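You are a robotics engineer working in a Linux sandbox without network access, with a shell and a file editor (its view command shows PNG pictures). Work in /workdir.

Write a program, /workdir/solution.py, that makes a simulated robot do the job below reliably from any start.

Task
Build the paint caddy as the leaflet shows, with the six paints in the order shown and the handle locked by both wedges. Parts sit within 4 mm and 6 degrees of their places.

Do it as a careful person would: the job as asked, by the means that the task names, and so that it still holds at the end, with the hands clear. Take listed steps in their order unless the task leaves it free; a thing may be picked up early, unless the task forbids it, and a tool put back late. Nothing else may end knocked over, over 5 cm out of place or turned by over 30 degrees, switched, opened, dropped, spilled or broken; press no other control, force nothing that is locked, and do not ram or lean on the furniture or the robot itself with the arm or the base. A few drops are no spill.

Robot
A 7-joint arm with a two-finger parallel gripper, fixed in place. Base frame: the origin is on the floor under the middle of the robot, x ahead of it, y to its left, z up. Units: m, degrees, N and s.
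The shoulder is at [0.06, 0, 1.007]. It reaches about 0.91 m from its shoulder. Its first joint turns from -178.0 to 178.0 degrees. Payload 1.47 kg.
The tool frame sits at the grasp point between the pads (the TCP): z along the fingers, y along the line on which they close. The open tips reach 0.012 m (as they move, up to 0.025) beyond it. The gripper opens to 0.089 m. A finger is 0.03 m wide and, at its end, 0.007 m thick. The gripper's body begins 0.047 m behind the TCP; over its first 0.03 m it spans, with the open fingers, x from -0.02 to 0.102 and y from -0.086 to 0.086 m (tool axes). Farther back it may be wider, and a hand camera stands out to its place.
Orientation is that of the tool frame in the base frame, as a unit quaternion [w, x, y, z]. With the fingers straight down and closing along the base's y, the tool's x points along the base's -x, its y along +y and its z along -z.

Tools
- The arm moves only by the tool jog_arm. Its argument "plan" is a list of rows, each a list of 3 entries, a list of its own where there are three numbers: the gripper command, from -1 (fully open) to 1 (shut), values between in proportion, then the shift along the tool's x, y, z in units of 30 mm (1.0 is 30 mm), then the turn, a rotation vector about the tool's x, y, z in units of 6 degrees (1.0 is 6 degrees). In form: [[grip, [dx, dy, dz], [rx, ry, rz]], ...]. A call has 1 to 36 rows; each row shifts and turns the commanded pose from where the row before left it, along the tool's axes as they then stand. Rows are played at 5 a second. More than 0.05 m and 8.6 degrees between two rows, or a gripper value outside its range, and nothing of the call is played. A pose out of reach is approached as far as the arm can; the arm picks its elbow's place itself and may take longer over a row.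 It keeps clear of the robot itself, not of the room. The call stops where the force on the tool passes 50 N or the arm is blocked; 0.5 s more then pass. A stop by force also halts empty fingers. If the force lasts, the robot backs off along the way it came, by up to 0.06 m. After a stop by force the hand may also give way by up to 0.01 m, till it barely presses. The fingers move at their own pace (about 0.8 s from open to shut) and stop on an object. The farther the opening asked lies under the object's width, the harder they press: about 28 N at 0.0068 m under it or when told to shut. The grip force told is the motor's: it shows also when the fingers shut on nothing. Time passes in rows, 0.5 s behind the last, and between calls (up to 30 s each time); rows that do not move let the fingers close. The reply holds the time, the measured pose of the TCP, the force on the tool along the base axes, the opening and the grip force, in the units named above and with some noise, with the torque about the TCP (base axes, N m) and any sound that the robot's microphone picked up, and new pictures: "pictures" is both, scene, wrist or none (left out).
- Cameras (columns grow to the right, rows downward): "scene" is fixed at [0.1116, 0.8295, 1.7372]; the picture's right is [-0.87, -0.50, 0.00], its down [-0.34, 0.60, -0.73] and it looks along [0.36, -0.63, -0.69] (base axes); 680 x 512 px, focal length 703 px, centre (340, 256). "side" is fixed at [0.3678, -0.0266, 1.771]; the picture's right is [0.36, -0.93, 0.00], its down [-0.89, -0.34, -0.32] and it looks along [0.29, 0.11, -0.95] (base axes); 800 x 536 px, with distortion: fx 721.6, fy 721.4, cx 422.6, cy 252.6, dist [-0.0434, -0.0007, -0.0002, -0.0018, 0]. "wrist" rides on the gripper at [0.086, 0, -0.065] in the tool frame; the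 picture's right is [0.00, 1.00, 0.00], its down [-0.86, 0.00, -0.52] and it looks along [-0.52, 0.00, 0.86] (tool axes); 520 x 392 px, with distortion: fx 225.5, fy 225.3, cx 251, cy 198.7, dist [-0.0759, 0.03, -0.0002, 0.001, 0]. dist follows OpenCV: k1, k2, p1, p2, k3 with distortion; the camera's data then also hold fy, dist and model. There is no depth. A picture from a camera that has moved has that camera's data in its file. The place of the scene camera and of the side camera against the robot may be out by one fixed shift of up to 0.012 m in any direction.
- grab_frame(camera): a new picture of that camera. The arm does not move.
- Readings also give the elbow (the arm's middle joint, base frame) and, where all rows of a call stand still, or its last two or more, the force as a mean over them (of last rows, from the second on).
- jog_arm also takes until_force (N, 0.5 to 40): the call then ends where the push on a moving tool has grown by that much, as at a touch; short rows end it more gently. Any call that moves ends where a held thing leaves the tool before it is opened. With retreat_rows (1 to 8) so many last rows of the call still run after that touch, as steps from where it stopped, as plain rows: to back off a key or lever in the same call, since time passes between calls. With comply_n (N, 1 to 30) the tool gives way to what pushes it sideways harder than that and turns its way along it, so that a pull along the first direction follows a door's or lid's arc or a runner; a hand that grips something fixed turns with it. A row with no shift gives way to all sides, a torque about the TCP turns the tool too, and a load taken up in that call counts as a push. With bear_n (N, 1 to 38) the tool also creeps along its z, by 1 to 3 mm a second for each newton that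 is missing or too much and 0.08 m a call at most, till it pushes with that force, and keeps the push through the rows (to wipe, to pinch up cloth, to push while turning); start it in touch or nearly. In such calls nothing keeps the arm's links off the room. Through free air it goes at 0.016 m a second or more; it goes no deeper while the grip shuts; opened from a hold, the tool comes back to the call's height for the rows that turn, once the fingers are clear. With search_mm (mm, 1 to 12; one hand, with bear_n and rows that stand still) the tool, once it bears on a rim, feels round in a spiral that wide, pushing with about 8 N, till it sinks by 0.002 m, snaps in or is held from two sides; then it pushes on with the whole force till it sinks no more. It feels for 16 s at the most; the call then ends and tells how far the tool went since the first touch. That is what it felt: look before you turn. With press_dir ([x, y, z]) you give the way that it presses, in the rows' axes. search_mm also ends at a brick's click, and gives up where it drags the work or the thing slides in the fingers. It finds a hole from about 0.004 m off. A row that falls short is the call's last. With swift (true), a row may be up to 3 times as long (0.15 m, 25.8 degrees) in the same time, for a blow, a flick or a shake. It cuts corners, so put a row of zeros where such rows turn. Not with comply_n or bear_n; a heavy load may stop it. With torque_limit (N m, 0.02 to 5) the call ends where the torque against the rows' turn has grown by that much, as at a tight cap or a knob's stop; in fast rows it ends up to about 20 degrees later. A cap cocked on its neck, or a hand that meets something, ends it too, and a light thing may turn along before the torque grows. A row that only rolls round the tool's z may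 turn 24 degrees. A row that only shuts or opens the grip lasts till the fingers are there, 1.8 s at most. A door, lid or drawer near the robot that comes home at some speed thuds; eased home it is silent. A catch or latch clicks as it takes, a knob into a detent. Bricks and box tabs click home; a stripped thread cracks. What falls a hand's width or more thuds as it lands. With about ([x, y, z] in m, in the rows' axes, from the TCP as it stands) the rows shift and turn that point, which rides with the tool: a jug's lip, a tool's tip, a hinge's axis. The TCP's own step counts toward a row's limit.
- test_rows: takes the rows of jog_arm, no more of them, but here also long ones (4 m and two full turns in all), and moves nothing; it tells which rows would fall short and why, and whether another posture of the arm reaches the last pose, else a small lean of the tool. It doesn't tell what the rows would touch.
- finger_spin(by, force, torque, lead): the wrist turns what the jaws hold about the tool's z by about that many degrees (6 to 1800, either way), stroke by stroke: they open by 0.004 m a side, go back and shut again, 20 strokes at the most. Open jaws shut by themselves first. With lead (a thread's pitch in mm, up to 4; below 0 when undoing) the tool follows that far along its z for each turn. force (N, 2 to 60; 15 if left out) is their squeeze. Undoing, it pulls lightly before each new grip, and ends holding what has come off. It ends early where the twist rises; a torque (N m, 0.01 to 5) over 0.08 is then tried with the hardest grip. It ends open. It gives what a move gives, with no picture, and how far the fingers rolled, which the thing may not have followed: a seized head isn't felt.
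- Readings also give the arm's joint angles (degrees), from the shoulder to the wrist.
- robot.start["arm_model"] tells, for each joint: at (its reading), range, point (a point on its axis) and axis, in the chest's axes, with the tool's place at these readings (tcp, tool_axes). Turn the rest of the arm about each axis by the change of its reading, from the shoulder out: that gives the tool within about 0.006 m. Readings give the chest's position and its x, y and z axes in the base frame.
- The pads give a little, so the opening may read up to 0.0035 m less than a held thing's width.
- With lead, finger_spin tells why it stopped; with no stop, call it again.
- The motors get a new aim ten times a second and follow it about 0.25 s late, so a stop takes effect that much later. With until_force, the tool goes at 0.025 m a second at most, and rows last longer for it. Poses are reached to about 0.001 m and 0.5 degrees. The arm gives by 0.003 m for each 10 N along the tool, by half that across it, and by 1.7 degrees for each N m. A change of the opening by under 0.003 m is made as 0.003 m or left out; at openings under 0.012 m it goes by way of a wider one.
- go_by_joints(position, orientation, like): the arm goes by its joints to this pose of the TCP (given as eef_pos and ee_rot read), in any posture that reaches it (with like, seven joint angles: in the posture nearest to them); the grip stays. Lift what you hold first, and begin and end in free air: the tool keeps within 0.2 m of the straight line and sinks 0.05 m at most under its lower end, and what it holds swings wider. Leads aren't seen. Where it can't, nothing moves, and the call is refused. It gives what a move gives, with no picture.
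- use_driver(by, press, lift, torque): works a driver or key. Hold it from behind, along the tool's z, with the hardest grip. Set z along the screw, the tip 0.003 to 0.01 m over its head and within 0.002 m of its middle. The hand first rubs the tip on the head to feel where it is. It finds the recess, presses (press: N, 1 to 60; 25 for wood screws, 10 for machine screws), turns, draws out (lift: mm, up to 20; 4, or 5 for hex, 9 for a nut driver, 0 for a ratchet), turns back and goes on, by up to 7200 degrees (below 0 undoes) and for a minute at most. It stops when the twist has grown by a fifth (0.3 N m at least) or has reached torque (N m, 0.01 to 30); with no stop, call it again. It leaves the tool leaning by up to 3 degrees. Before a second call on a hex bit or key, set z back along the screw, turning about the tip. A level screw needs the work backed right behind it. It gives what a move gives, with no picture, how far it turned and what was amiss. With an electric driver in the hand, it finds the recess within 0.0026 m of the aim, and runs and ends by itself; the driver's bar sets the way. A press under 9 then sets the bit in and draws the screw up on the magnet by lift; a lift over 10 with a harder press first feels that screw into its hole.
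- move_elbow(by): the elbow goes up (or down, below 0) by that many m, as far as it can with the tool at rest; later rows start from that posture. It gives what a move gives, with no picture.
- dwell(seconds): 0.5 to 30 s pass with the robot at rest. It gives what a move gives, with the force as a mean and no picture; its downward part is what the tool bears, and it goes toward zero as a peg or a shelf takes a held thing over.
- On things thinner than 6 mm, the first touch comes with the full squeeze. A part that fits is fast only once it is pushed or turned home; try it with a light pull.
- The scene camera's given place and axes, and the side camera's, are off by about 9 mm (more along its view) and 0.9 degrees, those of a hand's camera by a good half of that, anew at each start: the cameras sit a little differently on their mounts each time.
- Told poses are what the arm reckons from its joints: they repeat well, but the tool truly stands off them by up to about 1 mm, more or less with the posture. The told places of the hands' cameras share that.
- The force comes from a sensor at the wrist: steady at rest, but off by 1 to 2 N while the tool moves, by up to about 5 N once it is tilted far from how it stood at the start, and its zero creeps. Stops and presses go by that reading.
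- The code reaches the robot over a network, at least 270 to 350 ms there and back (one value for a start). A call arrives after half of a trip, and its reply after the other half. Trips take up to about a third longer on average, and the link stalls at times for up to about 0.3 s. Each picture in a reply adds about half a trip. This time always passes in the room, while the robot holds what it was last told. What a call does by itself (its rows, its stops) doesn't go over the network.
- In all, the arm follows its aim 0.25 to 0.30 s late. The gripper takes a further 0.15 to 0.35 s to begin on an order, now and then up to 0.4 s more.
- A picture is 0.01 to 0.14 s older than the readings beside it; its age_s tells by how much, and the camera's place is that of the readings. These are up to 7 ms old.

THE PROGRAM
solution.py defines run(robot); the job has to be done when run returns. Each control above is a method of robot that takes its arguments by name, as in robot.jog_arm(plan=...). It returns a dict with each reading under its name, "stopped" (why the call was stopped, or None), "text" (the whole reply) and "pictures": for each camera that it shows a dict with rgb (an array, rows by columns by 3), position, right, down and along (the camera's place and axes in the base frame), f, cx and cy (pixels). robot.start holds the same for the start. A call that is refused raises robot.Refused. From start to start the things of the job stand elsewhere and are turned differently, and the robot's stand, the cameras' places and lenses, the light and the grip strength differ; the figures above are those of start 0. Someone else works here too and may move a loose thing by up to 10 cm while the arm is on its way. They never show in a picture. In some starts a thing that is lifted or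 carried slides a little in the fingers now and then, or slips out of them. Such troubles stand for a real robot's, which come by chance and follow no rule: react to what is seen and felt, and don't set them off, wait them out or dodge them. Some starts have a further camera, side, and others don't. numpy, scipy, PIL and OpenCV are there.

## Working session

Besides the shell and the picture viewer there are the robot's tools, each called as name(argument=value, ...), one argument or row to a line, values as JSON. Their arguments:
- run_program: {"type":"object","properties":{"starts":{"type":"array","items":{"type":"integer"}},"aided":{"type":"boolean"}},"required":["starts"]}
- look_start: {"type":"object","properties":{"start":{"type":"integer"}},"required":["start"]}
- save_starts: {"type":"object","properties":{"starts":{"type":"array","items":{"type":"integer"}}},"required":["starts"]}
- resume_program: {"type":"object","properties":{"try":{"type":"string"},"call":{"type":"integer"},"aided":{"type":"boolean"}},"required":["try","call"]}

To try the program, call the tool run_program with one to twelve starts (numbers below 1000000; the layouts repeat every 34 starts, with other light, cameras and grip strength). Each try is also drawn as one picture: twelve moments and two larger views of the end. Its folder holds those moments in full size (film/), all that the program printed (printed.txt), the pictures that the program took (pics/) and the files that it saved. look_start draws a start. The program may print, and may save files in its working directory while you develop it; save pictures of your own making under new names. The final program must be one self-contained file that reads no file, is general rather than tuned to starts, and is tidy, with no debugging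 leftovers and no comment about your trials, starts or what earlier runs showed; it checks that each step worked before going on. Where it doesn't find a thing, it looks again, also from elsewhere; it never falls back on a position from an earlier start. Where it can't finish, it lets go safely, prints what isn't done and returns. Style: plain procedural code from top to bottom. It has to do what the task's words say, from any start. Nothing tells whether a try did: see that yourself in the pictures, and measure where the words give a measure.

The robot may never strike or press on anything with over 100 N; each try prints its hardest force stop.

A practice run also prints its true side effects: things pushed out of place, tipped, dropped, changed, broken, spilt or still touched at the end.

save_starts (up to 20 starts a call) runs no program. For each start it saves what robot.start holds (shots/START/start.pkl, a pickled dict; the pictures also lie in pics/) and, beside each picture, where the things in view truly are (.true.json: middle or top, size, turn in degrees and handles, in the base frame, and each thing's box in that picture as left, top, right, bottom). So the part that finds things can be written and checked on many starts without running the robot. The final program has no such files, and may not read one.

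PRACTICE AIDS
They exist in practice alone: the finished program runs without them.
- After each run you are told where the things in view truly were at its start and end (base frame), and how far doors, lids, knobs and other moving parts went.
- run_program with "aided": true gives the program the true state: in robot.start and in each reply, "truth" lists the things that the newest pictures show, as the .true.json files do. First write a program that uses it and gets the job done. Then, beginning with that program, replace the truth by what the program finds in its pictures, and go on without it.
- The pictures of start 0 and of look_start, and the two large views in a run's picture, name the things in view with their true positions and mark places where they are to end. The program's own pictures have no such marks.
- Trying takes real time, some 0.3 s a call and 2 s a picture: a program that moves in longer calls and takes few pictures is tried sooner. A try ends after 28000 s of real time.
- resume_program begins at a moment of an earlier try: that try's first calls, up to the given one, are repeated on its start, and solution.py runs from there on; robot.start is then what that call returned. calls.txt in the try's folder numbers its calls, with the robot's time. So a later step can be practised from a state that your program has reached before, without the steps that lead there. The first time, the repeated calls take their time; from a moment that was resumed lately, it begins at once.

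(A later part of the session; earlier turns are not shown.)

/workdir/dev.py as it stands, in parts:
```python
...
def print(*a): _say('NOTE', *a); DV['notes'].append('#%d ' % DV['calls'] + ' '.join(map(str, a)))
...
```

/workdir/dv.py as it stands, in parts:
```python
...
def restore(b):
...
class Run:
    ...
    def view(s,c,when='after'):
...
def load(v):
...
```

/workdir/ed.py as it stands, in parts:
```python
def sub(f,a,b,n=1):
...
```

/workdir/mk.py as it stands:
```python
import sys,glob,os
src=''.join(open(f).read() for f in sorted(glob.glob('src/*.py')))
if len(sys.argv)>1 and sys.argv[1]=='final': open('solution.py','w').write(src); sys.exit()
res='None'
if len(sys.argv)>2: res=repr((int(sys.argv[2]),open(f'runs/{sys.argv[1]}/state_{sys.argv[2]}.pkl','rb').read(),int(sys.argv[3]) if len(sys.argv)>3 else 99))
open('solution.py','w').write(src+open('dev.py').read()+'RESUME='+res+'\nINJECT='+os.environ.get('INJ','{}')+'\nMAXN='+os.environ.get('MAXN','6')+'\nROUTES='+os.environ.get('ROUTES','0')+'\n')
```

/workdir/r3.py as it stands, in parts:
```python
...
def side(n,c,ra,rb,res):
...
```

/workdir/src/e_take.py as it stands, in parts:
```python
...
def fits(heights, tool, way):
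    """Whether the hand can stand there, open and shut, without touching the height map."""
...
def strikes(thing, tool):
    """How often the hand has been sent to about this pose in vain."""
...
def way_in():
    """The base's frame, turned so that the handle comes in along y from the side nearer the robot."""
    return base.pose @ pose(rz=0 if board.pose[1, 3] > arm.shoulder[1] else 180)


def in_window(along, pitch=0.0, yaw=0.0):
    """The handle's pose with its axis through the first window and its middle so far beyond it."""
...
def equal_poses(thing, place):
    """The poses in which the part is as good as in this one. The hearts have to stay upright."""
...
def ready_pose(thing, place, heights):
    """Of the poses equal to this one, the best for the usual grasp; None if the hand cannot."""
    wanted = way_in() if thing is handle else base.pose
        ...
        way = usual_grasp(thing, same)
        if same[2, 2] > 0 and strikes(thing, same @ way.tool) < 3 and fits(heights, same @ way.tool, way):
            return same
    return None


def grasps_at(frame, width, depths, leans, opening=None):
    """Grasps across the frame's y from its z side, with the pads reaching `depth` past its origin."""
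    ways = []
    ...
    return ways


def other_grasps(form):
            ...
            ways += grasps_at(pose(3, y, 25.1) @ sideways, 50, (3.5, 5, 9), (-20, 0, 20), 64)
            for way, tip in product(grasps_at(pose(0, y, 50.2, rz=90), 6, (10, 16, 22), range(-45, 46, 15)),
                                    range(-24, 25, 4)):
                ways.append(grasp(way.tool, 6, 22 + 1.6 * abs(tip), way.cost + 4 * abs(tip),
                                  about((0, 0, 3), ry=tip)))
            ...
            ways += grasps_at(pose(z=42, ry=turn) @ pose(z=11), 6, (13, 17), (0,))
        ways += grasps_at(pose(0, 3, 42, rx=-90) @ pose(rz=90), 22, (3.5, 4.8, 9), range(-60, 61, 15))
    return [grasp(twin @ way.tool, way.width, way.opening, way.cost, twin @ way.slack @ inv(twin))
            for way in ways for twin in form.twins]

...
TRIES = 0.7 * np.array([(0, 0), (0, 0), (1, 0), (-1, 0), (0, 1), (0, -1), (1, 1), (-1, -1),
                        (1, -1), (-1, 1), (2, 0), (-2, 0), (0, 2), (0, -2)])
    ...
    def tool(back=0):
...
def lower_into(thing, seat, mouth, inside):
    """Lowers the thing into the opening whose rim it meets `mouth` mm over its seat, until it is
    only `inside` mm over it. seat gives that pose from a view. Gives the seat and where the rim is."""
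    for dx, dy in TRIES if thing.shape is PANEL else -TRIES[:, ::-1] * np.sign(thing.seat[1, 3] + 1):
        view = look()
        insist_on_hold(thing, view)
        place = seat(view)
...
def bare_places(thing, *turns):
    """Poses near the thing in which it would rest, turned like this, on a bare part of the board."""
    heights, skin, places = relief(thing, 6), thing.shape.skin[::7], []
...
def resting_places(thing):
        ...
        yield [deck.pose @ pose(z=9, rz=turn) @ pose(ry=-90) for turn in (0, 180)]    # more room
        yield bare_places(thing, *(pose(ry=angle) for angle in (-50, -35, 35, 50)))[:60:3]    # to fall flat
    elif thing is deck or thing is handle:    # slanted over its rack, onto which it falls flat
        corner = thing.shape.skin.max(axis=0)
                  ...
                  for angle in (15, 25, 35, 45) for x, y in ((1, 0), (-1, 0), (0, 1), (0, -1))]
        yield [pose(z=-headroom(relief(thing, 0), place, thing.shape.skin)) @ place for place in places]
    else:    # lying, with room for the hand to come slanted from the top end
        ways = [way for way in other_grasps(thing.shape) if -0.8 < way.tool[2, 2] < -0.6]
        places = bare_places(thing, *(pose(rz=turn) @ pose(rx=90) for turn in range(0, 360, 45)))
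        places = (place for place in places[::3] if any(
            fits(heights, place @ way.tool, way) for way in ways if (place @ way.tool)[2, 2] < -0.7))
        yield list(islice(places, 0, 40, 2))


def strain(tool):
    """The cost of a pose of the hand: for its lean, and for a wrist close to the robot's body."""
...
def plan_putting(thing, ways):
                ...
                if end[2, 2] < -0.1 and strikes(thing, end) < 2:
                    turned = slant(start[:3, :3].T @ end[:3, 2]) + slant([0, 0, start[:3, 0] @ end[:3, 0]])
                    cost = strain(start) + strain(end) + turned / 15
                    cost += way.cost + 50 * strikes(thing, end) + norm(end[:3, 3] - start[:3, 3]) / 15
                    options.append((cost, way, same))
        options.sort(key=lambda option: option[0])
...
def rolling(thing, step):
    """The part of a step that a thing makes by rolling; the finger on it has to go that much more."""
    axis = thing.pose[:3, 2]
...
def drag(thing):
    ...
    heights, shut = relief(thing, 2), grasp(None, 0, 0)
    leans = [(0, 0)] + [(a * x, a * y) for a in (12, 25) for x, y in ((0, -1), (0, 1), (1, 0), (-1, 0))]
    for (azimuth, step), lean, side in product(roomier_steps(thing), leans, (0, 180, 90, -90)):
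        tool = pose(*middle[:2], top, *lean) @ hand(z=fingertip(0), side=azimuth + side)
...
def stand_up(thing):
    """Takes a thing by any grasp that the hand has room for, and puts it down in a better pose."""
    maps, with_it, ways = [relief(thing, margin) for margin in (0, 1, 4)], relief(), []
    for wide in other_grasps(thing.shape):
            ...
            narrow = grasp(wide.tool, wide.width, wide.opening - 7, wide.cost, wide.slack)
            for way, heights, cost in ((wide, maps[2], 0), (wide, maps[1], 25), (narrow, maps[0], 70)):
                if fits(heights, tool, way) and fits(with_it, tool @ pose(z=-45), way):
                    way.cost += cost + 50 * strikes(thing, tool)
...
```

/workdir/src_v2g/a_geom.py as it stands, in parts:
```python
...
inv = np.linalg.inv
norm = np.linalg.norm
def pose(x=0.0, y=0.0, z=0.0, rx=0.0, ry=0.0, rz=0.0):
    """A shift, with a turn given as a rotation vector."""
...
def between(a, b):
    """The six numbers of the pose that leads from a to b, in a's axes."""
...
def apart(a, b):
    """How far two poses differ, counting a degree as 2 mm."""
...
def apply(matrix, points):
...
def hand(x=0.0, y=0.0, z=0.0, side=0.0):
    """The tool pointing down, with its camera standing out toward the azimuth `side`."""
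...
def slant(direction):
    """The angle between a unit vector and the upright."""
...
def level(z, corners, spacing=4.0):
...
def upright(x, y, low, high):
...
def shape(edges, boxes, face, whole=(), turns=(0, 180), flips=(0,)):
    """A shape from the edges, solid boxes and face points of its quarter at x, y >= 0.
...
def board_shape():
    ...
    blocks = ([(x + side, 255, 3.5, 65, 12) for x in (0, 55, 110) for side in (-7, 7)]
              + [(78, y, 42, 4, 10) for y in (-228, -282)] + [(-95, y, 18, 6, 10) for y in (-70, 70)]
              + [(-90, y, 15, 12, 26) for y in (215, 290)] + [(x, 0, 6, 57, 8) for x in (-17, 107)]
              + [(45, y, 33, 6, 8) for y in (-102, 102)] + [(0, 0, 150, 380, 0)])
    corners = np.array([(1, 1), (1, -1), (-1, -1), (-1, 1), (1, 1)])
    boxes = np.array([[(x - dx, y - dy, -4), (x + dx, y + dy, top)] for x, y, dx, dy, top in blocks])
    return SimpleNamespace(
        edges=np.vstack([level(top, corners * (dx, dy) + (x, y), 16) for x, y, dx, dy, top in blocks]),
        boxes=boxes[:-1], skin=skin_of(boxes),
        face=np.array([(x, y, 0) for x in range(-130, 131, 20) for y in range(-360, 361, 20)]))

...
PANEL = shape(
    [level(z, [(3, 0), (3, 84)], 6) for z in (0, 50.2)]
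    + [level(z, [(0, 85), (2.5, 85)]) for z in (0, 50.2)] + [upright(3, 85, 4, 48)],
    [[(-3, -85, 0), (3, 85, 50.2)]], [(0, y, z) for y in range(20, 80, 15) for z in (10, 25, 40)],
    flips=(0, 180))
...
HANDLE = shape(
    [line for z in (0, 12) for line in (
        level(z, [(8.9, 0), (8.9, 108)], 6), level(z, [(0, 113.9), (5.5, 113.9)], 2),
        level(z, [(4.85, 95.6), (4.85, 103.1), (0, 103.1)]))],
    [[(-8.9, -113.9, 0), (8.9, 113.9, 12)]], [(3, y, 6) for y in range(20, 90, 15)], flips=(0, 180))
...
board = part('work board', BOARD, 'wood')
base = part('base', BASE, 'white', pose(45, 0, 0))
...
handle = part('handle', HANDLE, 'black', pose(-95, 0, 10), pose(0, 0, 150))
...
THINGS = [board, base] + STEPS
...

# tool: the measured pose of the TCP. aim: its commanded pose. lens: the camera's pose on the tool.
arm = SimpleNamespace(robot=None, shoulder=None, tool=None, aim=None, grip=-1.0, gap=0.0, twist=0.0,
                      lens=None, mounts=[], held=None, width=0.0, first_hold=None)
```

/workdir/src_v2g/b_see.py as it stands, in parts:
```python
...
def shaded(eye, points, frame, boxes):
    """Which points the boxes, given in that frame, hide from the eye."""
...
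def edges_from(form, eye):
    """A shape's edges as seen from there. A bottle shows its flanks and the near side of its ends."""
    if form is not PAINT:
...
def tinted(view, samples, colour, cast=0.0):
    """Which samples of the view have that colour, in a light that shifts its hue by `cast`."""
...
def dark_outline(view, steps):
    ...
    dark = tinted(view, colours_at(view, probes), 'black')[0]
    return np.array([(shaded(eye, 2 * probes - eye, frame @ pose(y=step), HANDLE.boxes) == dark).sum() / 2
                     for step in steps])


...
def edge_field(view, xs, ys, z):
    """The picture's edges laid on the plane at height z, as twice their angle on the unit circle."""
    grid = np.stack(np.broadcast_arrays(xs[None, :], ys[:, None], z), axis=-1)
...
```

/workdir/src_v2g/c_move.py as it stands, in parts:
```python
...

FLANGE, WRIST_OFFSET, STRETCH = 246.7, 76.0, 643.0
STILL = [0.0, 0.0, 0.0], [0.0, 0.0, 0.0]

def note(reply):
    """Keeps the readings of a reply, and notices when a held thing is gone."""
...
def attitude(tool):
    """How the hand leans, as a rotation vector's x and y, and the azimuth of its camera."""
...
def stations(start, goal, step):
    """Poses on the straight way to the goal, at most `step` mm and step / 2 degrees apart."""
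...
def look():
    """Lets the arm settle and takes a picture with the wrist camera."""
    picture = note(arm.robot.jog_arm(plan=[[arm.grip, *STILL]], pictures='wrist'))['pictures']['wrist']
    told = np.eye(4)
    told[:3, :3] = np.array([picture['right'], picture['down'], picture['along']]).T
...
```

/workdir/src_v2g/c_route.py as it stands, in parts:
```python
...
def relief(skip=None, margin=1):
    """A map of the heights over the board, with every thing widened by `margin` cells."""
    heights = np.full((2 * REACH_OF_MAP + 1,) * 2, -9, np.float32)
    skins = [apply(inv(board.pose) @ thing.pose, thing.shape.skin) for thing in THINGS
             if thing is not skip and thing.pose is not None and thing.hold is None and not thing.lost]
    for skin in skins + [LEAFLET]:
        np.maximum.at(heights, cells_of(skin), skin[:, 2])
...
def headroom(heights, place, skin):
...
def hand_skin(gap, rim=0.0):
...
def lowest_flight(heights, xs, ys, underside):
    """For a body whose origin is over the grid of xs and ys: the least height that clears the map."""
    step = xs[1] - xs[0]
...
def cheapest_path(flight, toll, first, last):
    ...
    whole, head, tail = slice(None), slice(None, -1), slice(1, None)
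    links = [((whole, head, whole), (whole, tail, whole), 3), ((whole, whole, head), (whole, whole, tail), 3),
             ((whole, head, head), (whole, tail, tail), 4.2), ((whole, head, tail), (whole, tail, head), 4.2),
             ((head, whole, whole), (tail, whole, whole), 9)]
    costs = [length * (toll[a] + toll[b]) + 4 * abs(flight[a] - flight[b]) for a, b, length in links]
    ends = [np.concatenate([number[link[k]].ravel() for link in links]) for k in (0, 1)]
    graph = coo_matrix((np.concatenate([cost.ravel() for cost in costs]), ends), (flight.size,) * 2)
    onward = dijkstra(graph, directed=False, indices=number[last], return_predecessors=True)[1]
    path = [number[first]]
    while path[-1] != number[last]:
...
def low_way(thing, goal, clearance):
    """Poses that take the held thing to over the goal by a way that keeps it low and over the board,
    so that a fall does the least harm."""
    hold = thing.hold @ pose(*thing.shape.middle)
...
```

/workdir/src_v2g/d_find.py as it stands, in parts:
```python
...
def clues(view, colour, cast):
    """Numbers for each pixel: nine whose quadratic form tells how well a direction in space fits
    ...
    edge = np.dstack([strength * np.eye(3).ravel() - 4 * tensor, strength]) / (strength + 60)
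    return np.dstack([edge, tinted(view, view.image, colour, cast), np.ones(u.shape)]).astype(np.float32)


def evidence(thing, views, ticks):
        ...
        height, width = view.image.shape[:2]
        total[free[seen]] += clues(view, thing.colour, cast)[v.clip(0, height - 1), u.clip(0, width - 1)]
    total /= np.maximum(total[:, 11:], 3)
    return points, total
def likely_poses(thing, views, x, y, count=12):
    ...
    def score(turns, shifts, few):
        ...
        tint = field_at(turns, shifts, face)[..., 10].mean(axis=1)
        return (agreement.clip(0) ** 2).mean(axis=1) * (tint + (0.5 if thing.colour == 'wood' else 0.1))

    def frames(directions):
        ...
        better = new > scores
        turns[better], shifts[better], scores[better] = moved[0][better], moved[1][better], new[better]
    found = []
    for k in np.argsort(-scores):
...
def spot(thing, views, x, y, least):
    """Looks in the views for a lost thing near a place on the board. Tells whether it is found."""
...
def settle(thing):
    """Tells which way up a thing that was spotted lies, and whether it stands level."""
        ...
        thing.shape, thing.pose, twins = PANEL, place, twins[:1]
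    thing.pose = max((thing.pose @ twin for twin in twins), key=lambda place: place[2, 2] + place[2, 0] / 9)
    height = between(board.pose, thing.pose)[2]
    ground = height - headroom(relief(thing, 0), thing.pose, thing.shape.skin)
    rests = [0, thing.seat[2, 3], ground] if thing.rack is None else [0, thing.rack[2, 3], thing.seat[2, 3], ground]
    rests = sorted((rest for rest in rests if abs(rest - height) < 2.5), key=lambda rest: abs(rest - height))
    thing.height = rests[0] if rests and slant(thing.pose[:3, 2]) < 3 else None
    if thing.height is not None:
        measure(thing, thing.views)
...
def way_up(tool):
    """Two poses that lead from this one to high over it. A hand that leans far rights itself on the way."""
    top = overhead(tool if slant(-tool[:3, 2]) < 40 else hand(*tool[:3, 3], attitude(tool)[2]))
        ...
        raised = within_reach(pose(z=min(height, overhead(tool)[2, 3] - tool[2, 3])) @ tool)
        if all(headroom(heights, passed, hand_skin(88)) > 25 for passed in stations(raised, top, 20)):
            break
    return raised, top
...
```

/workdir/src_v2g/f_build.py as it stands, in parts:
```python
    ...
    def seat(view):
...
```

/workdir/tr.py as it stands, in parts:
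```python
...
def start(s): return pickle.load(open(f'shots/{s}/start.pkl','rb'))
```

```bash
cd /workdir && cat src/f_build.py; cat ed.py
```

```text
# ---------------------------------------------------------------- putting the parts in

def seat_of(thing):
    """Where the part belongs: a paint under its hole, a wedge in its slot."""
    if thing.shape is PAINT:
        return standing(deck.pose @ thing.seat, thing.seat[2, 3])
    if thing.shape is WEDGE:
        x, y = between(base.pose, handle.pose @ pose(y=thing.seat[1, 3]))[:2]
        return base.pose @ pose(x, np.sign(y) * max(abs(y), (abs(y) + 98.7) / 2), thing.seat[2, 3])
    return base.pose @ thing.seat


def watch_caddy(view):
    """Measures the caddy in this view, and first the board if that is not where it was."""
    before = base.pose
    if support(board, [view]) < 0.6:
        follow_board([view])
    if arm.held is not deck:    # which hides it
        refit([view])
    shown = max(support(thing, [view]) for thing in (board, deck if deck.done else base))
    if shown < 0.3 or apart(before, base.pose) > 15:
        raise Trouble('the caddy is not where it was')
    if handle.done and not is_seated(handle):
        handle.done = False
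        raise Trouble('the handle has slid in its windows')


def is_seated(thing):
    """Whether the part sits in its place. If so, its frame is made to agree with the seat's."""
    seat = base.pose @ thing.seat
    place = min(equal_poses(thing, thing.pose), key=lambda same: apart(seat, same))
    off = between(seat, place)
    if norm(off[:3]) > 3.5 or norm(off[3:5 if thing.shape is PAINT else 6]) > 5:
        return False
    if thing is handle and abs(off[1]) > 1.7:    # a post would cover a slot
        return False
    thing.pose, thing.height = place, thing.seat[2, 3]
    return True


def confirm(thing, aside=0.0):
    """Backs off from the part just let go and looks whether it sits in its place."""
    travel(within_reach(arm.aim @ pose(z=-35)), step=6)
    travel(within_reach(pose(z=35) @ arm.aim @ pose(x=aside)))
    view = look()
    if thing is not deck:    # which hides the base
        refit([view])
    thing.height = thing.seat[2, 3]
    find(thing, [view])
    fit([thing], [view], (3, 0.5 if is_long(thing) else 3, 3, 1, 1, 2))
    sunk = abs(between(base.pose @ thing.seat, thing.pose)[2]) < 3.5
    thing.lost = not (is_seen(thing, [view], 0.5) and sunk and slant(thing.pose[:3, 2]) < 4)
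    if not thing.lost:
        measure(thing, [view])


def put_in(thing):
    """Takes a side, the divider, the deck, a paint or a wedge and lowers it into its place."""
    def seat(view):
        watch_caddy(view)
        return seat_of(thing)

    # The rim's height over the seat, a height at which the part is surely in, and the last push.
    mouth, inside, force = ((51, 42, 4) if thing.shape is PANEL else (114, 100, 4) if thing is deck
                            else (57, 47, 4) if thing.shape is PAINT else (36, 15, 8))
    take(thing, usual_grasp(thing, thing.pose))
    # The divider and the back side pass between the posts turned, which leaves room at their ends.
    turn = pose(rz=30 if thing.shape is PANEL and thing.seat[0, 3] >= 0 else 0)
    carry_low(thing, seat_of(thing) @ pose(z=mouth + 17) @ turn)
    view = look()
    insist_on_hold(thing, view)
    place = seat(view)
    turned, straight = (place @ pose(z=mouth + 13) @ angle for angle in (turn, pose()))
    twist = arm.twist
    try:
        if not carry(thing, turned, straight, step=6, force=3) or abs(arm.twist - twist) > 0.12:
            raise Trouble('it met something over its place')
        place, rim = lower_into(thing, seat, mouth, inside)
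    except Trouble:
        if arm.held:
            carry(thing, turned, step=6, force=15)
        raise
    press_home(thing, place, (rim + place[:3, 3]) / 2 if thing.shape is PANEL else rim, force)
    let_go(thing, 15 if thing is deck else 10)
    confirm(thing)


def depth_in_window(place):
    """How far the middle of a handle in this pose is past the first window; None if it is not in."""
    x, y, z = apply(inv(place), apply(in_window(0), HANDLE.middle)) - HANDLE.middle
    along = -y * np.sign(place[:3, 1] @ way_in()[:3, 1])
    return along if np.hypot(x, z) < 10 and -112 < along < 200 else None


def sight_handle():
    """Measures the held handle and the caddy. Tells whether the handle still sits well in the hand."""
    view = look()
    slid, turned = check_hold(handle, view)
    watch_caddy(view)
    return slid < 7 and turned < 4


def slide_handle(*places):
    """Pushes the handle along in the windows, with a fresh look each time that it rubs."""
    for place in places:
        for _ in range(4):
            if carry(handle, place(), step=2, force=3):
                break
            sight_handle()
        else:
            raise Trouble('it jams in the windows')


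def enter_first_window():
    """Brings the handle to the first window from outside, and its end into it."""
    carry_low(handle, in_window(-140))
    for dx, dz in TRIES[:, ::-1] * 1.2:
        if not sight_handle():
            raise Trouble('it has slid in the fingers')
        carry(handle, in_window(-126), step=4)
        sight_handle()
        shift = pose(dx, 0, dz)
        carry(handle, in_window(-122) @ shift, step=2)
        if carry(handle, in_window(-113) @ shift, step=1, force=3):
            return shift
        carry(handle, in_window(-126), step=4, force=15)
    raise Trouble('it does not go into the first window')


def enter_second_window():
    """Slides the handle on until its end is in the second window. Gives its pitch and yaw."""
    for dx, dz in TRIES[:, ::-1] * 1.2:
        carry(handle, in_window(55), step=3, force=4)
        sight_handle()
        aim = np.degrees(np.array([dz, dx]) / 176)
        carry(handle, in_window(59, *aim), step=2)
        if carry(handle, in_window(68, *aim), step=1, force=3):
            return aim
    raise Trouble('it does not go into the second window')


def rest_handle(along):
    """Lets the handle go where it lies on the sills."""
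    sight_handle()
    carry(handle, in_window(along) @ pose(z=-0.7), step=1.5)
    let_go(handle, 14)
    handle.height = handle.seat[2, 3]


def put_handle_in():
    """Pushes the handle into the first window until it balances, then takes it again inside."""
    along, shift = depth_in_window(handle.pose), pose()
    handle.pose = min(equal_poses(handle, handle.pose), key=lambda same: apart(in_window(0), same)
                      ) if along is not None else handle.pose
    if along is None or along < -10:
        take(handle, usual_grasp(handle, handle.pose))
        if along is None:
            along, shift = -113, pose(*enter_first_window()[:3, 3] / 2)
        slide_handle(*(lambda depth=depth: in_window(depth) @ shift
                       for depth in range(-100, 1, 25) if depth > along))
        rest_handle(0)
        along = 0
    ahead = 25 - along if along < 70 else 0
    take(handle, grasp(hand(0, ahead, 19, -90), 18, 36))
    aim = enter_second_window() if along < 70 else (0, 0)
    slide_handle(lambda: in_window(88, *aim))
    rest_handle(90.5)
    confirm(handle, ahead + 15)    # from where an end shows


# ---------------------------------------------------------------- the job

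def free_the_hand():
    """Puts the held thing down where it is safe."""
    thing = arm.held
    along = depth_in_window(held_at(thing)) if thing is handle else None
    if along is not None:    # it must not be lifted while it is in a window
        goal = along if along > 70 else 0 if along > -10 else -140
        drawn = carry(handle, held_at(handle) @ pose(y=goal - along), step=2)
        if goal > -140 or not drawn:
            let_go(handle, 14)
            handle.lost = True
            return
    for _ in range(2):
        try:
            return put_down(thing)
        except Trouble:
            if not arm.held:
                raise
    move(pose(z=-250) @ arm.aim, step=3, until_force=3)    # onto whatever is under it
    let_go(thing, 14)
    thing.lost = True


def next_step(thing):
    """Does what the part needs next, as things now stand."""
    lost = [other for other in STEPS if other.lost]
    if arm.held:
        free_the_hand()
    elif lost:
        search(lost[0])
    elif is_seated(thing):
        thing.done = True
    elif thing is handle and depth_in_window(thing.pose) is not None:
        put_handle_in()
    else:
        place = None if thing.height is None else ready_pose(thing, thing.pose, relief(thing))
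        if place is None:
            stand_up(thing)
        else:
            thing.pose = place
            if thing is handle:
                put_handle_in()
            else:
                put_in(thing)


def inspect():
    """Looks at the finished caddy from three sides. What has left its place is no longer done."""
    rise()
    views = [look_from(15, y, side, 20, 260) for y, side in ((-20, 90), (20, -90), (0, 0))]
    refit(views)
    for thing in STEPS:
        if sum(len(visible_edges(view, thing)) for view in views) > 60:
            fit([thing], views, (1, 1, 1, 0.5, 0.5, 1))
            thing.done = support(thing, views) > 0.4 and is_seated(thing)
            thing.lost = not thing.done


def build():
    """Works through the leaflet until all parts sit in their places, or one fails too often."""
    troubles = []
    for _ in range(150):
        thing = next((thing for thing in STEPS if not thing.done), None)
        try:
            if thing:
                next_step(thing)
                continue
            inspect()
            if all(thing.done for thing in STEPS):
                return
        except Trouble as trouble:
            troubles.append(thing.name if thing else 'last look')
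            print(f'{troubles[-1]}: {trouble}')
            if troubles.count(troubles[-1]) >= 10:
                return


def withdraw():
    """Puts down what is still held and takes the hand clear."""
    if arm.held:
        free_the_hand()
    if board.pose is not None:
        rise()


def begin(robot):
    arm.robot = robot
    arm.shoulder = 1000 * np.add(robot.start['chest position'], robot.start['arm_model']['point'][1])
    note(robot.start)
    arm.aim = arm.tool


def run(robot):
    begin(robot)
    try:
        survey()
        build()
    except (Trouble, robot.Refused) as trouble:
        print('Stopped:', trouble)
    try:
        withdraw()
    except (Trouble, robot.Refused) as trouble:
        print('The hand is not clear:', trouble)
    left = [thing.name for thing in STEPS if not thing.done]
    print('Not done: ' + ', '.join(left) if left else 'The caddy is built.')
def sub(f,a,b,n=1):
    f='src/'+f if not f.startswith(('dev','src')) else f
    s=open(f).read()
    assert s.count(a)>=1,(f,a)
    assert n==0 or s.count(a)==n,(f,a,s.count(a))
    open(f,'w').write(s.replace(a,b))
def block(f,start,end,new):
    f='src/'+f if not f.startswith(('dev','src')) else f
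    s=open(f).read(); i=s.index(start); j=s.index(end,i) if end else len(s)
    open(f,'w').write(s[:i]+new+s[j:])
```

```bash
cd /workdir && rm -rf src_v2h && cp -r src src_v2h && cat > e1.py <<'EOF'
from ed import sub
A,B,C,R,D,E,F='a_geom.py b_see.py c_move.py c_route.py d_find.py e_take.py f_build.py'.split()
sub(A,'''              + [(78, y, 42, 4, 10) for y in (-228, -282)] + [(-95, y, 18, 6, 10) for y in (-70, 70)]
              + [(-90, y, 15, 12, 26) for y in (215, 290)] + [(x, 0, 6, 57, 8) for x in (-17, 107)]
''','''              + [(78, y, 42, 4, 10) for y in (-228, -282)]
              + [(-95, y, 18, 6, 10) for y in (-70, 70)]
              + [(-90, y, 15, 12, 26) for y in (215, 290)] + [(x, 0, 6, 57, 8) for x in (-17, 107)]
''')
sub(A,'''    boxes = np.array([[(x - dx, y - dy, -4), (x + dx, y + dy, top)] for x, y, dx, dy, top in blocks])
''','''    boxes = np.array([[(x - dx, y - dy, -4), (x + dx, y + dy, top)]
                      for x, y, dx, dy, top in blocks])
''')
sub(A,'''        edges=np.vstack([level(top, corners * (dx, dy) + (x, y), 16) for x, y, dx, dy, top in blocks]),
''','''        edges=np.vstack([level(top, corners * (dx, dy) + (x, y), 16)
                         for x, y, dx, dy, top in blocks]),
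''')
sub(A,'''# tool: the measured pose of the TCP. aim: its commanded pose. lens: the camera's pose on the tool.
''','''# tool: the measured pose of the TCP. aim: its commanded pose. twist: the torque about the upright.
# lens: the camera's pose on the tool. width, first_hold: the gap and the hold as `held` was taken.
''')
sub(B,'''"""A shape's edges as seen from there. A bottle shows its flanks and the near side of its ends."""''',
 '''"""A shape's edges as seen from there. A bottle shows its flanks and its ends' near side."""''')
sub(B,'''    return np.array([(shaded(eye, 2 * probes - eye, frame @ pose(y=step), HANDLE.boxes) == dark).sum() / 2
                     for step in steps])
''','''    covered = [shaded(eye, 2 * probes - eye, frame @ pose(y=step), HANDLE.boxes) for step in steps]
    return (np.array(covered) == dark).sum(axis=1) / 2
''')
sub(B,'''"""The picture's edges laid on the plane at height z, as twice their angle on the unit circle."""''',
 '''"""The picture's edges laid on the plane at height z: complex numbers of twice their angle."""''')
sub(C,'''    picture = note(arm.robot.jog_arm(plan=[[arm.grip, *STILL]], pictures='wrist'))['pictures']['wrist']
''','''    reply = note(arm.robot.jog_arm(plan=[[arm.grip, *STILL]], pictures='wrist'))
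    picture = reply['pictures']['wrist']
''')
sub(C,'''FLANGE, WRIST_OFFSET, STRETCH = 246.7, 76.0, 643.0
''','''# The arm: from the TCP back to the wrist, the wrist's offset, and from there to the shoulder.
FLANGE, WRIST_OFFSET, STRETCH = 246.7, 76.0, 643.0
''')
sub(R,'''    skins = [apply(inv(board.pose) @ thing.pose, thing.shape.skin) for thing in THINGS
             if thing is not skip and thing.pose is not None and thing.hold is None and not thing.lost]
''','''    known = [thing for thing in THINGS if thing.pose is not None and not thing.lost]
    skins = [apply(inv(board.pose) @ thing.pose, thing.shape.skin) for thing in known
             if thing is not skip and thing.hold is None]
''')
sub(R,'''"""For a body whose origin is over the grid of xs and ys: the least height that clears the map."""''',
 '''"""For a body with its origin over the grid of xs and ys: the least height clear of the map."""''')
sub(R,'''    links = [((whole, head, whole), (whole, tail, whole), 3), ((whole, whole, head), (whole, whole, tail), 3),
             ((whole, head, head), (whole, tail, tail), 4.2), ((whole, head, tail), (whole, tail, head), 4.2),
             ((head, whole, whole), (tail, whole, whole), 9)]
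    costs = [length * (toll[a] + toll[b]) + 4 * abs(flight[a] - flight[b]) for a, b, length in links]
''','''    links = [((whole, head, whole), (whole, tail, whole), 3),
             ((whole, whole, head), (whole, whole, tail), 3),
             ((whole, head, head), (whole, tail, tail), 4.2),
             ((whole, head, tail), (whole, tail, head), 4.2),
             ((head, whole, whole), (tail, whole, whole), 9)]
    costs = [length * (toll[a] + toll[b]) + 4 * abs(flight[a] - flight[b])
             for a, b, length in links]
''')
sub(R,'''    """Poses that take the held thing to over the goal by a way that keeps it low and over the board,
    so that a fall does the least harm."""''','''    """Poses that take the held thing to over the goal by a way that keeps it low and over the
    board, so that a fall does the least harm."""''')
sub(D,'''    return np.dstack([edge, tinted(view, view.image, colour, cast), np.ones(u.shape)]).astype(np.float32)
''','''    tint = tinted(view, view.image, colour, cast)
    return np.dstack([edge, tint, np.ones(u.shape)]).astype(np.float32)
''')
sub(D,'''        total[free[seen]] += clues(view, thing.colour, cast)[v.clip(0, height - 1), u.clip(0, width - 1)]
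''','''        u, v = u.clip(0, width - 1), v.clip(0, height - 1)
        total[free[seen]] += clues(view, thing.colour, cast)[v, u]
''')
sub(D,'''        return (agreement.clip(0) ** 2).mean(axis=1) * (tint + (0.5 if thing.colour == 'wood' else 0.1))
''','''        floor = 0.5 if thing.colour == 'wood' else 0.1
        return (agreement.clip(0) ** 2).mean(axis=1) * (tint + floor)
''')
sub(D,'''        turns[better], shifts[better], scores[better] = moved[0][better], moved[1][better], new[better]
''','''        turns[better], shifts[better] = moved[0][better], moved[1][better]
        scores[better] = new[better]
''')
sub(D,'''    thing.pose = max((thing.pose @ twin for twin in twins), key=lambda place: place[2, 2] + place[2, 0] / 9)
''','''    thing.pose = max((thing.pose @ twin for twin in twins),
                     key=lambda place: place[2, 2] + place[2, 0] / 9)
''')
sub(D,'''    rests = [0, thing.seat[2, 3], ground] if thing.rack is None else [0, thing.rack[2, 3], thing.seat[2, 3], ground]
    rests = sorted((rest for rest in rests if abs(rest - height) < 2.5), key=lambda rest: abs(rest - height))
    thing.height = rests[0] if rests and slant(thing.pose[:3, 2]) < 3 else None
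''','''    rests = [0] + [place[2, 3] for place in (thing.rack, thing.seat) if place is not None]
    rest = min(rests + [ground], key=lambda rest: abs(rest - height))
    thing.height = rest if abs(rest - height) < 2.5 and slant(thing.pose[:3, 2]) < 3 else None
''')
sub(D,'''"""Two poses that lead from this one to high over it. A hand that leans far rights itself on the way."""''',
 '''"""Two poses that lead from this one to high over it. A hand that leans far rights itself."""''')
sub(D,'''        if all(headroom(heights, passed, hand_skin(88)) > 25 for passed in stations(raised, top, 20)):
''','''        if all(headroom(heights, step, hand_skin(88)) > 25 for step in stations(raised, top, 20)):
''')
sub(E,'''"""The base's frame, turned so that the handle comes in along y from the side nearer the robot."""''',
 '''"""The base's frame, turned so that the handle comes in along y from the robot's side."""''')
sub(E,'''        if same[2, 2] > 0 and strikes(thing, same @ way.tool) < 3 and fits(heights, same @ way.tool, way):
''','''        tool = same @ way.tool
        if same[2, 2] > 0 and strikes(thing, tool) < 3 and fits(heights, tool, way):
''')
sub(E,'''"""Grasps across the frame's y from its z side, with the pads reaching `depth` past its origin."""''',
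 '''"""Grasps across the frame's y from its z side, with the pads `depth` past its origin."""''')
sub(E,'''            for way, tip in product(grasps_at(pose(0, y, 50.2, rz=90), 6, (10, 16, 22), range(-45, 46, 15)),
                                    range(-24, 25, 4)):
''','''            by_top = grasps_at(pose(0, y, 50.2, rz=90), 6, (10, 16, 22), range(-45, 46, 15))
            for way, tip in product(by_top, range(-24, 25, 4)):
''')
sub(E,'''        ways += grasps_at(pose(0, 3, 42, rx=-90) @ pose(rz=90), 22, (3.5, 4.8, 9), range(-60, 61, 15))
''','''        face = pose(0, 3, 42, rx=-90) @ pose(rz=90)
        ways += grasps_at(face, 22, (3.5, 4.8, 9), range(-60, 61, 15))
''')
sub(E,'''    """Lowers the thing into the opening whose rim it meets `mouth` mm over its seat, until it is
    only `inside` mm over it. seat gives that pose from a view. Gives the seat and where the rim is."""
    for dx, dy in TRIES if thing.shape is PANEL else -TRIES[:, ::-1] * np.sign(thing.seat[1, 3] + 1):
''','''    """Lowers the thing into the opening whose rim it meets `mouth` mm over its seat, until it is
    only `inside` mm over it. seat gives that pose from a view. Gives the seat and the rim."""
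    tries = TRIES if thing.shape is PANEL else -TRIES[:, ::-1] * np.sign(thing.seat[1, 3] + 1)
    for dx, dy in tries:
''')
sub(E,'''"""Poses near the thing in which it would rest, turned like this, on a bare part of the board."""''',
 '''"""Poses near the thing in which it rests, turned like this, on a bare part of the board."""''')
sub(E,'''        yield bare_places(thing, *(pose(ry=angle) for angle in (-50, -35, 35, 50)))[:60:3]    # to fall flat
''','''        slanted = (pose(ry=angle) for angle in (-50, -35, 35, 50))    # to fall flat
        yield bare_places(thing, *slanted)[:60:3]
''')
sub(E,'''        yield [pose(z=-headroom(relief(thing, 0), place, thing.shape.skin)) @ place for place in places]
''','''        heights = relief(thing, 0)
        yield [pose(z=-headroom(heights, place, thing.shape.skin)) @ place for place in places]
''')
sub(E,'''        places = (place for place in places[::3] if any(
            fits(heights, place @ way.tool, way) for way in ways if (place @ way.tool)[2, 2] < -0.7))
''','''        places = (place for place in places[::3]
                  if any(fits(heights, place @ way.tool, way)
                         for way in ways if (place @ way.tool)[2, 2] < -0.7))
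''')
sub(E,'''                    turned = slant(start[:3, :3].T @ end[:3, 2]) + slant([0, 0, start[:3, 0] @ end[:3, 0]])
                    cost = strain(start) + strain(end) + turned / 15
                    cost += way.cost + 50 * strikes(thing, end) + norm(end[:3, 3] - start[:3, 3]) / 15
''','''                    step = inv(start) @ end
                    turned = slant(step[:3, 2]) + slant([0, 0, step[0, 0]])
                    cost = strain(start) + strain(end) + turned / 15
                    cost += way.cost + 50 * strikes(thing, end) + norm(step[:3, 3]) / 15
''')
sub(E,'''"""The part of a step that a thing makes by rolling; the finger on it has to go that much more."""''',
 '''"""The part of a step that a thing makes by rolling; a finger on it goes that much farther."""''')
sub(E,'''    leans = [(0, 0)] + [(a * x, a * y) for a in (12, 25) for x, y in ((0, -1), (0, 1), (1, 0), (-1, 0))]
''','''    leans = [(0, 0)] + [lean for a in (12, 25) for lean in ((0, -a), (0, a), (a, 0), (-a, 0))]
''')
sub(E,'''            for way, heights, cost in ((wide, maps[2], 0), (wide, maps[1], 25), (narrow, maps[0], 70)):
''','''            for way, heights, cost in zip((wide, wide, narrow), maps, (0, 25, 70)):
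''')
sub(E,"[relief(thing, margin) for margin in (0, 1, 4)]","[relief(thing, margin) for margin in (4, 1, 0)]")
sub(F,'''"""How far the middle of a handle in this pose is past the first window; None if it is not in."""''',
 '''"""How far the middle of a handle in this pose is past the first window; None if not in it."""''')
sub(F,'''"""Measures the held handle and the caddy. Tells whether the handle still sits well in the hand."""''',
 '''"""Measures the held handle and the caddy. Tells whether it still sits well in the hand."""''')
sub(F,'''    handle.pose = min(equal_poses(handle, handle.pose), key=lambda same: apart(in_window(0), same)
                      ) if along is not None else handle.pose
''','''    if along is not None:
        handle.pose = min(equal_poses(handle, handle.pose),
                          key=lambda same: apart(in_window(0), same))
''')
sub(F,'''    arm.robot = robot
    arm.shoulder = 1000 * np.add(robot.start['chest position'], robot.start['arm_model']['point'][1])
    note(robot.start)
''','''    """Takes the robot's stand and pose from its first readings."""
    arm.robot, start = robot, robot.start
    arm.shoulder = 1000 * np.add(start['chest position'], start['arm_model']['point'][1])
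    note(start)
''')
EOF
PYTHONPATH=. python e1.py && awk 'length>100{print FILENAME":"FNR": "$0}' src/*.py; diff -r src_v2h src | grep -c '^[<>]'; cat t10.py; cat t16.py; cat t36.py; grep -n "WW\|print(" src/*.py
```

```text
130
import dv
from dv import *
import sys
# t10 run call name : plan the stand-up from a saved state
restore(open(f'runs/{sys.argv[1]}/state_{sys.argv[2]}.pkl','rb').read())
t=[t for t in THINGS if t.name.startswith(sys.argv[3])][0]
def take(thing,w): print('TAKE',between(np.eye(4),w.tool),w.width,w.opening,attitude(thing.pose@w.slack@w.tool))
def move(*a,**k): print("MOVE",between(base.pose,a[-1])[:3])
def come_down(t,g): print("DOWN",between(base.pose,t)[:3],attitude(t)); arm.aim=t
def put_at(t,p): print('PUT',between(base.pose,p))
dv.take,dv.move,dv.come_down,dv.put_at,dv.square_deck=take,move,come_down,put_at,lambda:0
t0=time.time()
try: stand_up(t)
except Trouble as e: print(e)
print(time.time()-t0)
from dv import *
import os,dv; dv.WW=float(os.environ.get("WW",0.3))
import sys,glob,re
# t16 names run:call ... : redo spots, compare with the truth
def one(r,c):
    R=Run(r); d=pickle.load(open(f'runs/{r}/spot_{c}.pkl','rb'))
    if not any(n in d['name'] for n in sys.argv[1].split(',')): return
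    views=[R.view(k,None) for k in d['calls']]; restore(d['snap'])
    t=[t for t in THINGS if t.name==d['name']][0]; t.views=[]
    tr=[1000*np.array(k['centre']) for v in views for k in v.truth if t.name.split()[-1] in k['name']]
    t0=time.time(); ok=spot(t,views,d['x'],d['y'],0.55)
    e=min([norm(apply(t.pose,t.shape.middle)-p) for p in tr]+[999])
    print(r,c,t.name,ok,'sup %.2f err %.1f slant %.0f'%(support(t,views),e,slant(t.pose[:3,2])) if ok else '','%.0fs'%(time.time()-t0),flush=True)
for a in sys.argv[2:]:
    if ':' in a: one(*a.split(':'))
    else:
        for r in sorted(glob.glob('runs/'+a+'*')):
            for c in sorted(int(re.findall(r'spot_(\d+)',f)[0]) for f in glob.glob(r+'/spot_*.pkl'))[:6]: one(r[5:],c)
from dv import *
import dv,re,sys
# replay every confirm
n=0
for r in sorted(sum((glob.glob('runs/'+a+'*') for a in sys.argv[1:]),[])):
    R=Run(r[5:]); L=open(r+'/log.txt').read().split('\n')
    for i,l in enumerate(R.log):
        s=pickle.loads(l['before'])
        if s['held'] or i<10: continue
        p=pickle.loads(R.log[i-1].get('after',R.log[i-1]['before']))
        name=p['held']
        if not name or l['call']-R.log[i-1]['call']>12: continue
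        t=[t for t in THINGS if t.name==name][0]; v=R.view(l['call'],'before')
        if t.lost or norm(between(base.pose@t.seat,t.pose)[:2])>6 or between(base.pose@t.seat,t.pose)[2]>40: continue
        dv.travel=lambda *a,**k:0; dv.look=lambda:v
        confirm(t); ok=not t.lost and is_seated(t); n+=1
        tr=[1000*np.array(k['centre']) for k in v.truth if name.split()[-1] in k['name']]
        e=min([norm(apply(t.pose,t.shape.middle)-p) for p in tr]+[999])
        if not ok or 2.6<e<999: print(r[5:],l['call'],name,ok,t.lost,'sup %.2f err %.1f'%(support(t,[v]),e),between(base.pose@t.seat,t.pose)[:3])
print(n)
src/f_build.py:245:            print(f'{troubles[-1]}: {trouble}')
src/f_build.py:272:        print('Stopped:', trouble)
src/f_build.py:276:        print('The hand is not clear:', trouble)
src/f_build.py:278:    print('Not done: ' + ', '.join(left) if left else 'The caddy is built.')
```

```bash
cd /workdir && cat dv.py | head -40; ls runs | tail -30; ls runs/035*/ | head -60
```

```text
import pickle,sys,glob,time
exec(''.join(open(f).read() for f in sorted(glob.glob('src/*.py'))))
np.set_printoptions(precision=2,suppress=True,linewidth=170)
def restore(b):
    s=pickle.loads(b)
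    if 'arm' in s: vars(arm).update(s['arm'])
    else: arm.lens=s['lens']; arm.aim=arm.tool=s['aim']; arm.shoulder=np.array([60,0,1007.]); arm.gap=30
    arm.held=None
    for t in THINGS:
        vars(t).update({k:v for k,v in s['things'][t.name].items() if k not in('seat','rack')})
        if t.hold is not None: arm.held=t
class Run:
    def __init__(s,r):
        s.r='runs/'+r; s.log=pickle.load(open(s.r+'/log.pkl','rb')); s.f=sorted(glob.glob(s.r+'/pics/*wrist.png'),key=lambda f:int(f.split('/')[-1].split('_')[0]))
        s.f=s.f[-len(s.log):]; s.calls=[l['call'] for l in s.log]
    def view(s,c,when='after'):
        i=s.calls.index(c); l=s.log[i]; rgb=cv2.imread(s.f[i])[:,:,::-1]
        v=SimpleNamespace(rgb=rgb,image=cv2.GaussianBlur(rgb.astype(np.float32),(0,0),0.6),name=s.r[5:]+' #%d'%c,truth=l.get('truth',[]),**{k:l[k] for k in('tool','gap','dist','focal','centre')})
        v.light=np.percentile(v.image.max(axis=2),85)/255
        if when: restore(l.get(when,l['before']))
        return v
def draw(v,things=None,s=2):
    im=cv2.resize(np.ascontiguousarray(v.rgb),None,fx=s,fy=s,interpolation=cv2.INTER_CUBIC)
    for t in THINGS if things is None else things:
        if t.pose is None or t.lost: continue
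        e=visible_edges(v,t)
        for u in pixels(v,apply(inv(camera(v))@pose_in(v,t),e[:,:3])): cv2.circle(im,tuple(np.round(((u+.5)*s-.5)*16).astype(int)),12,(0,0,255) if t.hold is None else (0,255,0),-1,cv2.LINE_AA,4)
    cv2.putText(im,v.name,(4,14),0,0.5,(255,0,0))
    return im
def tile(ims,cols,out='pics/a.png'):
    h=max(i.shape[0] for i in ims);w=max(i.shape[1] for i in ims)
    W=np.zeros((h*((len(ims)+cols-1)//cols),w*cols,3),np.uint8)
    for i,m in enumerate(ims): W[h*(i//cols):h*(i//cols)+m.shape[0],w*(i%cols):w*(i%cols)+m.shape[1]]=m
    cv2.imwrite(out,W[:,:,::-1])
def load(v):
    if not hasattr(v,'rgb'): v.rgb=cv2.imread(v.file)[:,:,::-1]
    v.image=cv2.GaussianBlur(v.rgb.astype(np.float32),(0,0),0.6); v.light=np.percentile(v.image.max(axis=2),85)/255
034_start47
034_start49
034_start52
034_start57
034_start58
034_start60
035_start34
035_start35
035_start36
035_start37
035_start38
035_start40
035_start42
035_start44
035_start45
035_start46
035_start58
035_start60
036_start48
036_start50
036_start51
036_start53
036_start54
036_start55
036_start56
036_start59
036_start61
036_start62
036_start63
036_start64
runs/035_start34/:
calls.txt
film
film.png
log.pkl
log.txt
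pics
printed.txt
solution.py
spot_136.pkl
spot_228.pkl
spot_258.pkl
spot_326.pkl
spot_436.pkl
spot_448.pkl
spot_460.pkl
spot_472.pkl
spot_484.pkl
spot_496.pkl
spot_509.pkl
spot_521.pkl
spot_586.pkl
spot_607.pkl
state_108.pkl
state_121.pkl
state_136.pkl
state_150.pkl
state_174.pkl
state_200.pkl
state_21.pkl
state_213.pkl
state_228.pkl
state_243.pkl
state_258.pkl
state_273.pkl
state_298.pkl
state_311.pkl
state_326.pkl
state_348.pkl
state_373.pkl
state_397.pkl
state_421.pkl
state_43.pkl
state_496.pkl
state_521.pkl
state_535.pkl
state_558.pkl
state_571.pkl
state_586.pkl
state_592.pkl
state_607.pkl
state_621.pkl
state_669.pkl
state_68.pkl
state_691.pkl
state_715.pkl
state_84.pkl

runs/035_start35/:
calls.txt
```

```bash
cd /workdir && cat > t40.py <<'EOF'
# compare two source folders on saved states: spot + settle + stand_up plan + low_way
import pickle,sys,glob,time,re
src=sys.argv[1]
s=open('dv.py').read().replace("'src/*.py'",repr(src+'/*.py')); exec(s)
def take(thing,w): print('TAKE',between(np.eye(4),w.tool),w.width,w.opening)
def move(*a,**k): print("MOVE",between(base.pose,a[-1])[:3])
def come_down(t,g): print("DOWN",between(base.pose,t)[:3],attitude(t)); arm.aim=t
def put_at(t,p): print('PUT',between(base.pose,p))
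def square_deck(): pass
seen={}
for r in sorted(glob.glob('runs/035*')):
    R=None
    for c in sorted(int(re.findall(r'spot_(\d+)',f)[0]) for f in glob.glob(r+'/spot_*.pkl')):
        d=pickle.load(open(f'{r}/spot_{c}.pkl','rb')); k=d['name'].split()[-1]
        if seen.get(k,0)>=3: continue
        seen[k]=seen.get(k,0)+1
        R=R or Run(r[5:])
        views=[R.view(k,None) for k in d['calls']]; restore(d['snap'])
        t=[t for t in THINGS if t.name==d['name']][0]; t.views=[]
        ok=spot(t,views,d['x'],d['y'],0.55)
        print(r,c,t.name,ok)
        if ok:
            settle(t); print(between(board.pose,t.pose),t.height)
            try: stand_up(t)
            except Trouble as e: print(e)
EOF
(timeout 550 python t40.py src_v2h > o1.txt 2>&1 &  timeout 550 python t40.py src > o2.txt 2>&1; wait); diff o1.txt o2.txt && echo same; wc -l o1.txt; tail -20 o2.txt
```

```text
58c58
< TAKE [  -0.    -23.83   53.62 -110.4   110.4    29.58] 22 38
---
> TAKE [  -0.    -23.83   53.62 -110.4  -110.4   -29.58] 22 38
92 o1.txt
DOWN [-80.52   8.85  60.19] [ 0.   -0.   90.85]
MOVE [-80.52   8.84  30.19]
MOVE [-81.7   80.84  60.16]
MOVE [-103.72   55.    269.63]
there is no room to take it
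runs/035_start38 93 back side True
[-60.6   71.93   3.86 115.22  -0.53 138.22] None
TAKE [ 20.38 -50.    25.1   69.28 -69.28 -69.28] 50 57
MOVE [-127.57  126.08  265.01]
PUT [-26.   0.  63.  -0. -90.   0.]
runs/035_start38 217 deck True
[107.74 -15.78  82.31 -11.89 -52.74  24.31] None
TAKE [  0.     0.    25.35 127.28 127.28   0.  ] 24.4 39.4
MOVE [-45.94 -16.32 264.54]
PUT [  32.17 -254.37    9.84   -0.     -0.      0.04]
runs/035_start38 585 left wedge True
[ -17.63  167.22   -0.14   -0.      0.   -179.5 ] 0
TAKE [  0.     0.    60.84 180.     0.     0.  ] 6 22
MOVE [-91.91 200.35 264.82]
PUT [-132.91  291.17    2.08   -0.      0.    179.56]
```

```bash
cd /workdir && python mk.py final && python -c "
import ast,re
s=open('solution.py').read(); t=ast.parse(s)
names=[n.name for n in t.body if isinstance(n,(ast.FunctionDef,ast.ClassDef))]
print(len(s.splitlines()),'lines;',len(names),'defs; unused:',[n for n in names if len(re.findall(r'\b'+n+r'\b',s))<2])
print('truth' in s,'open(' in s,'pickle' in s)
import solution
"
```

```text
1882 lines; 135 defs; unused: ['run']
False False False
```

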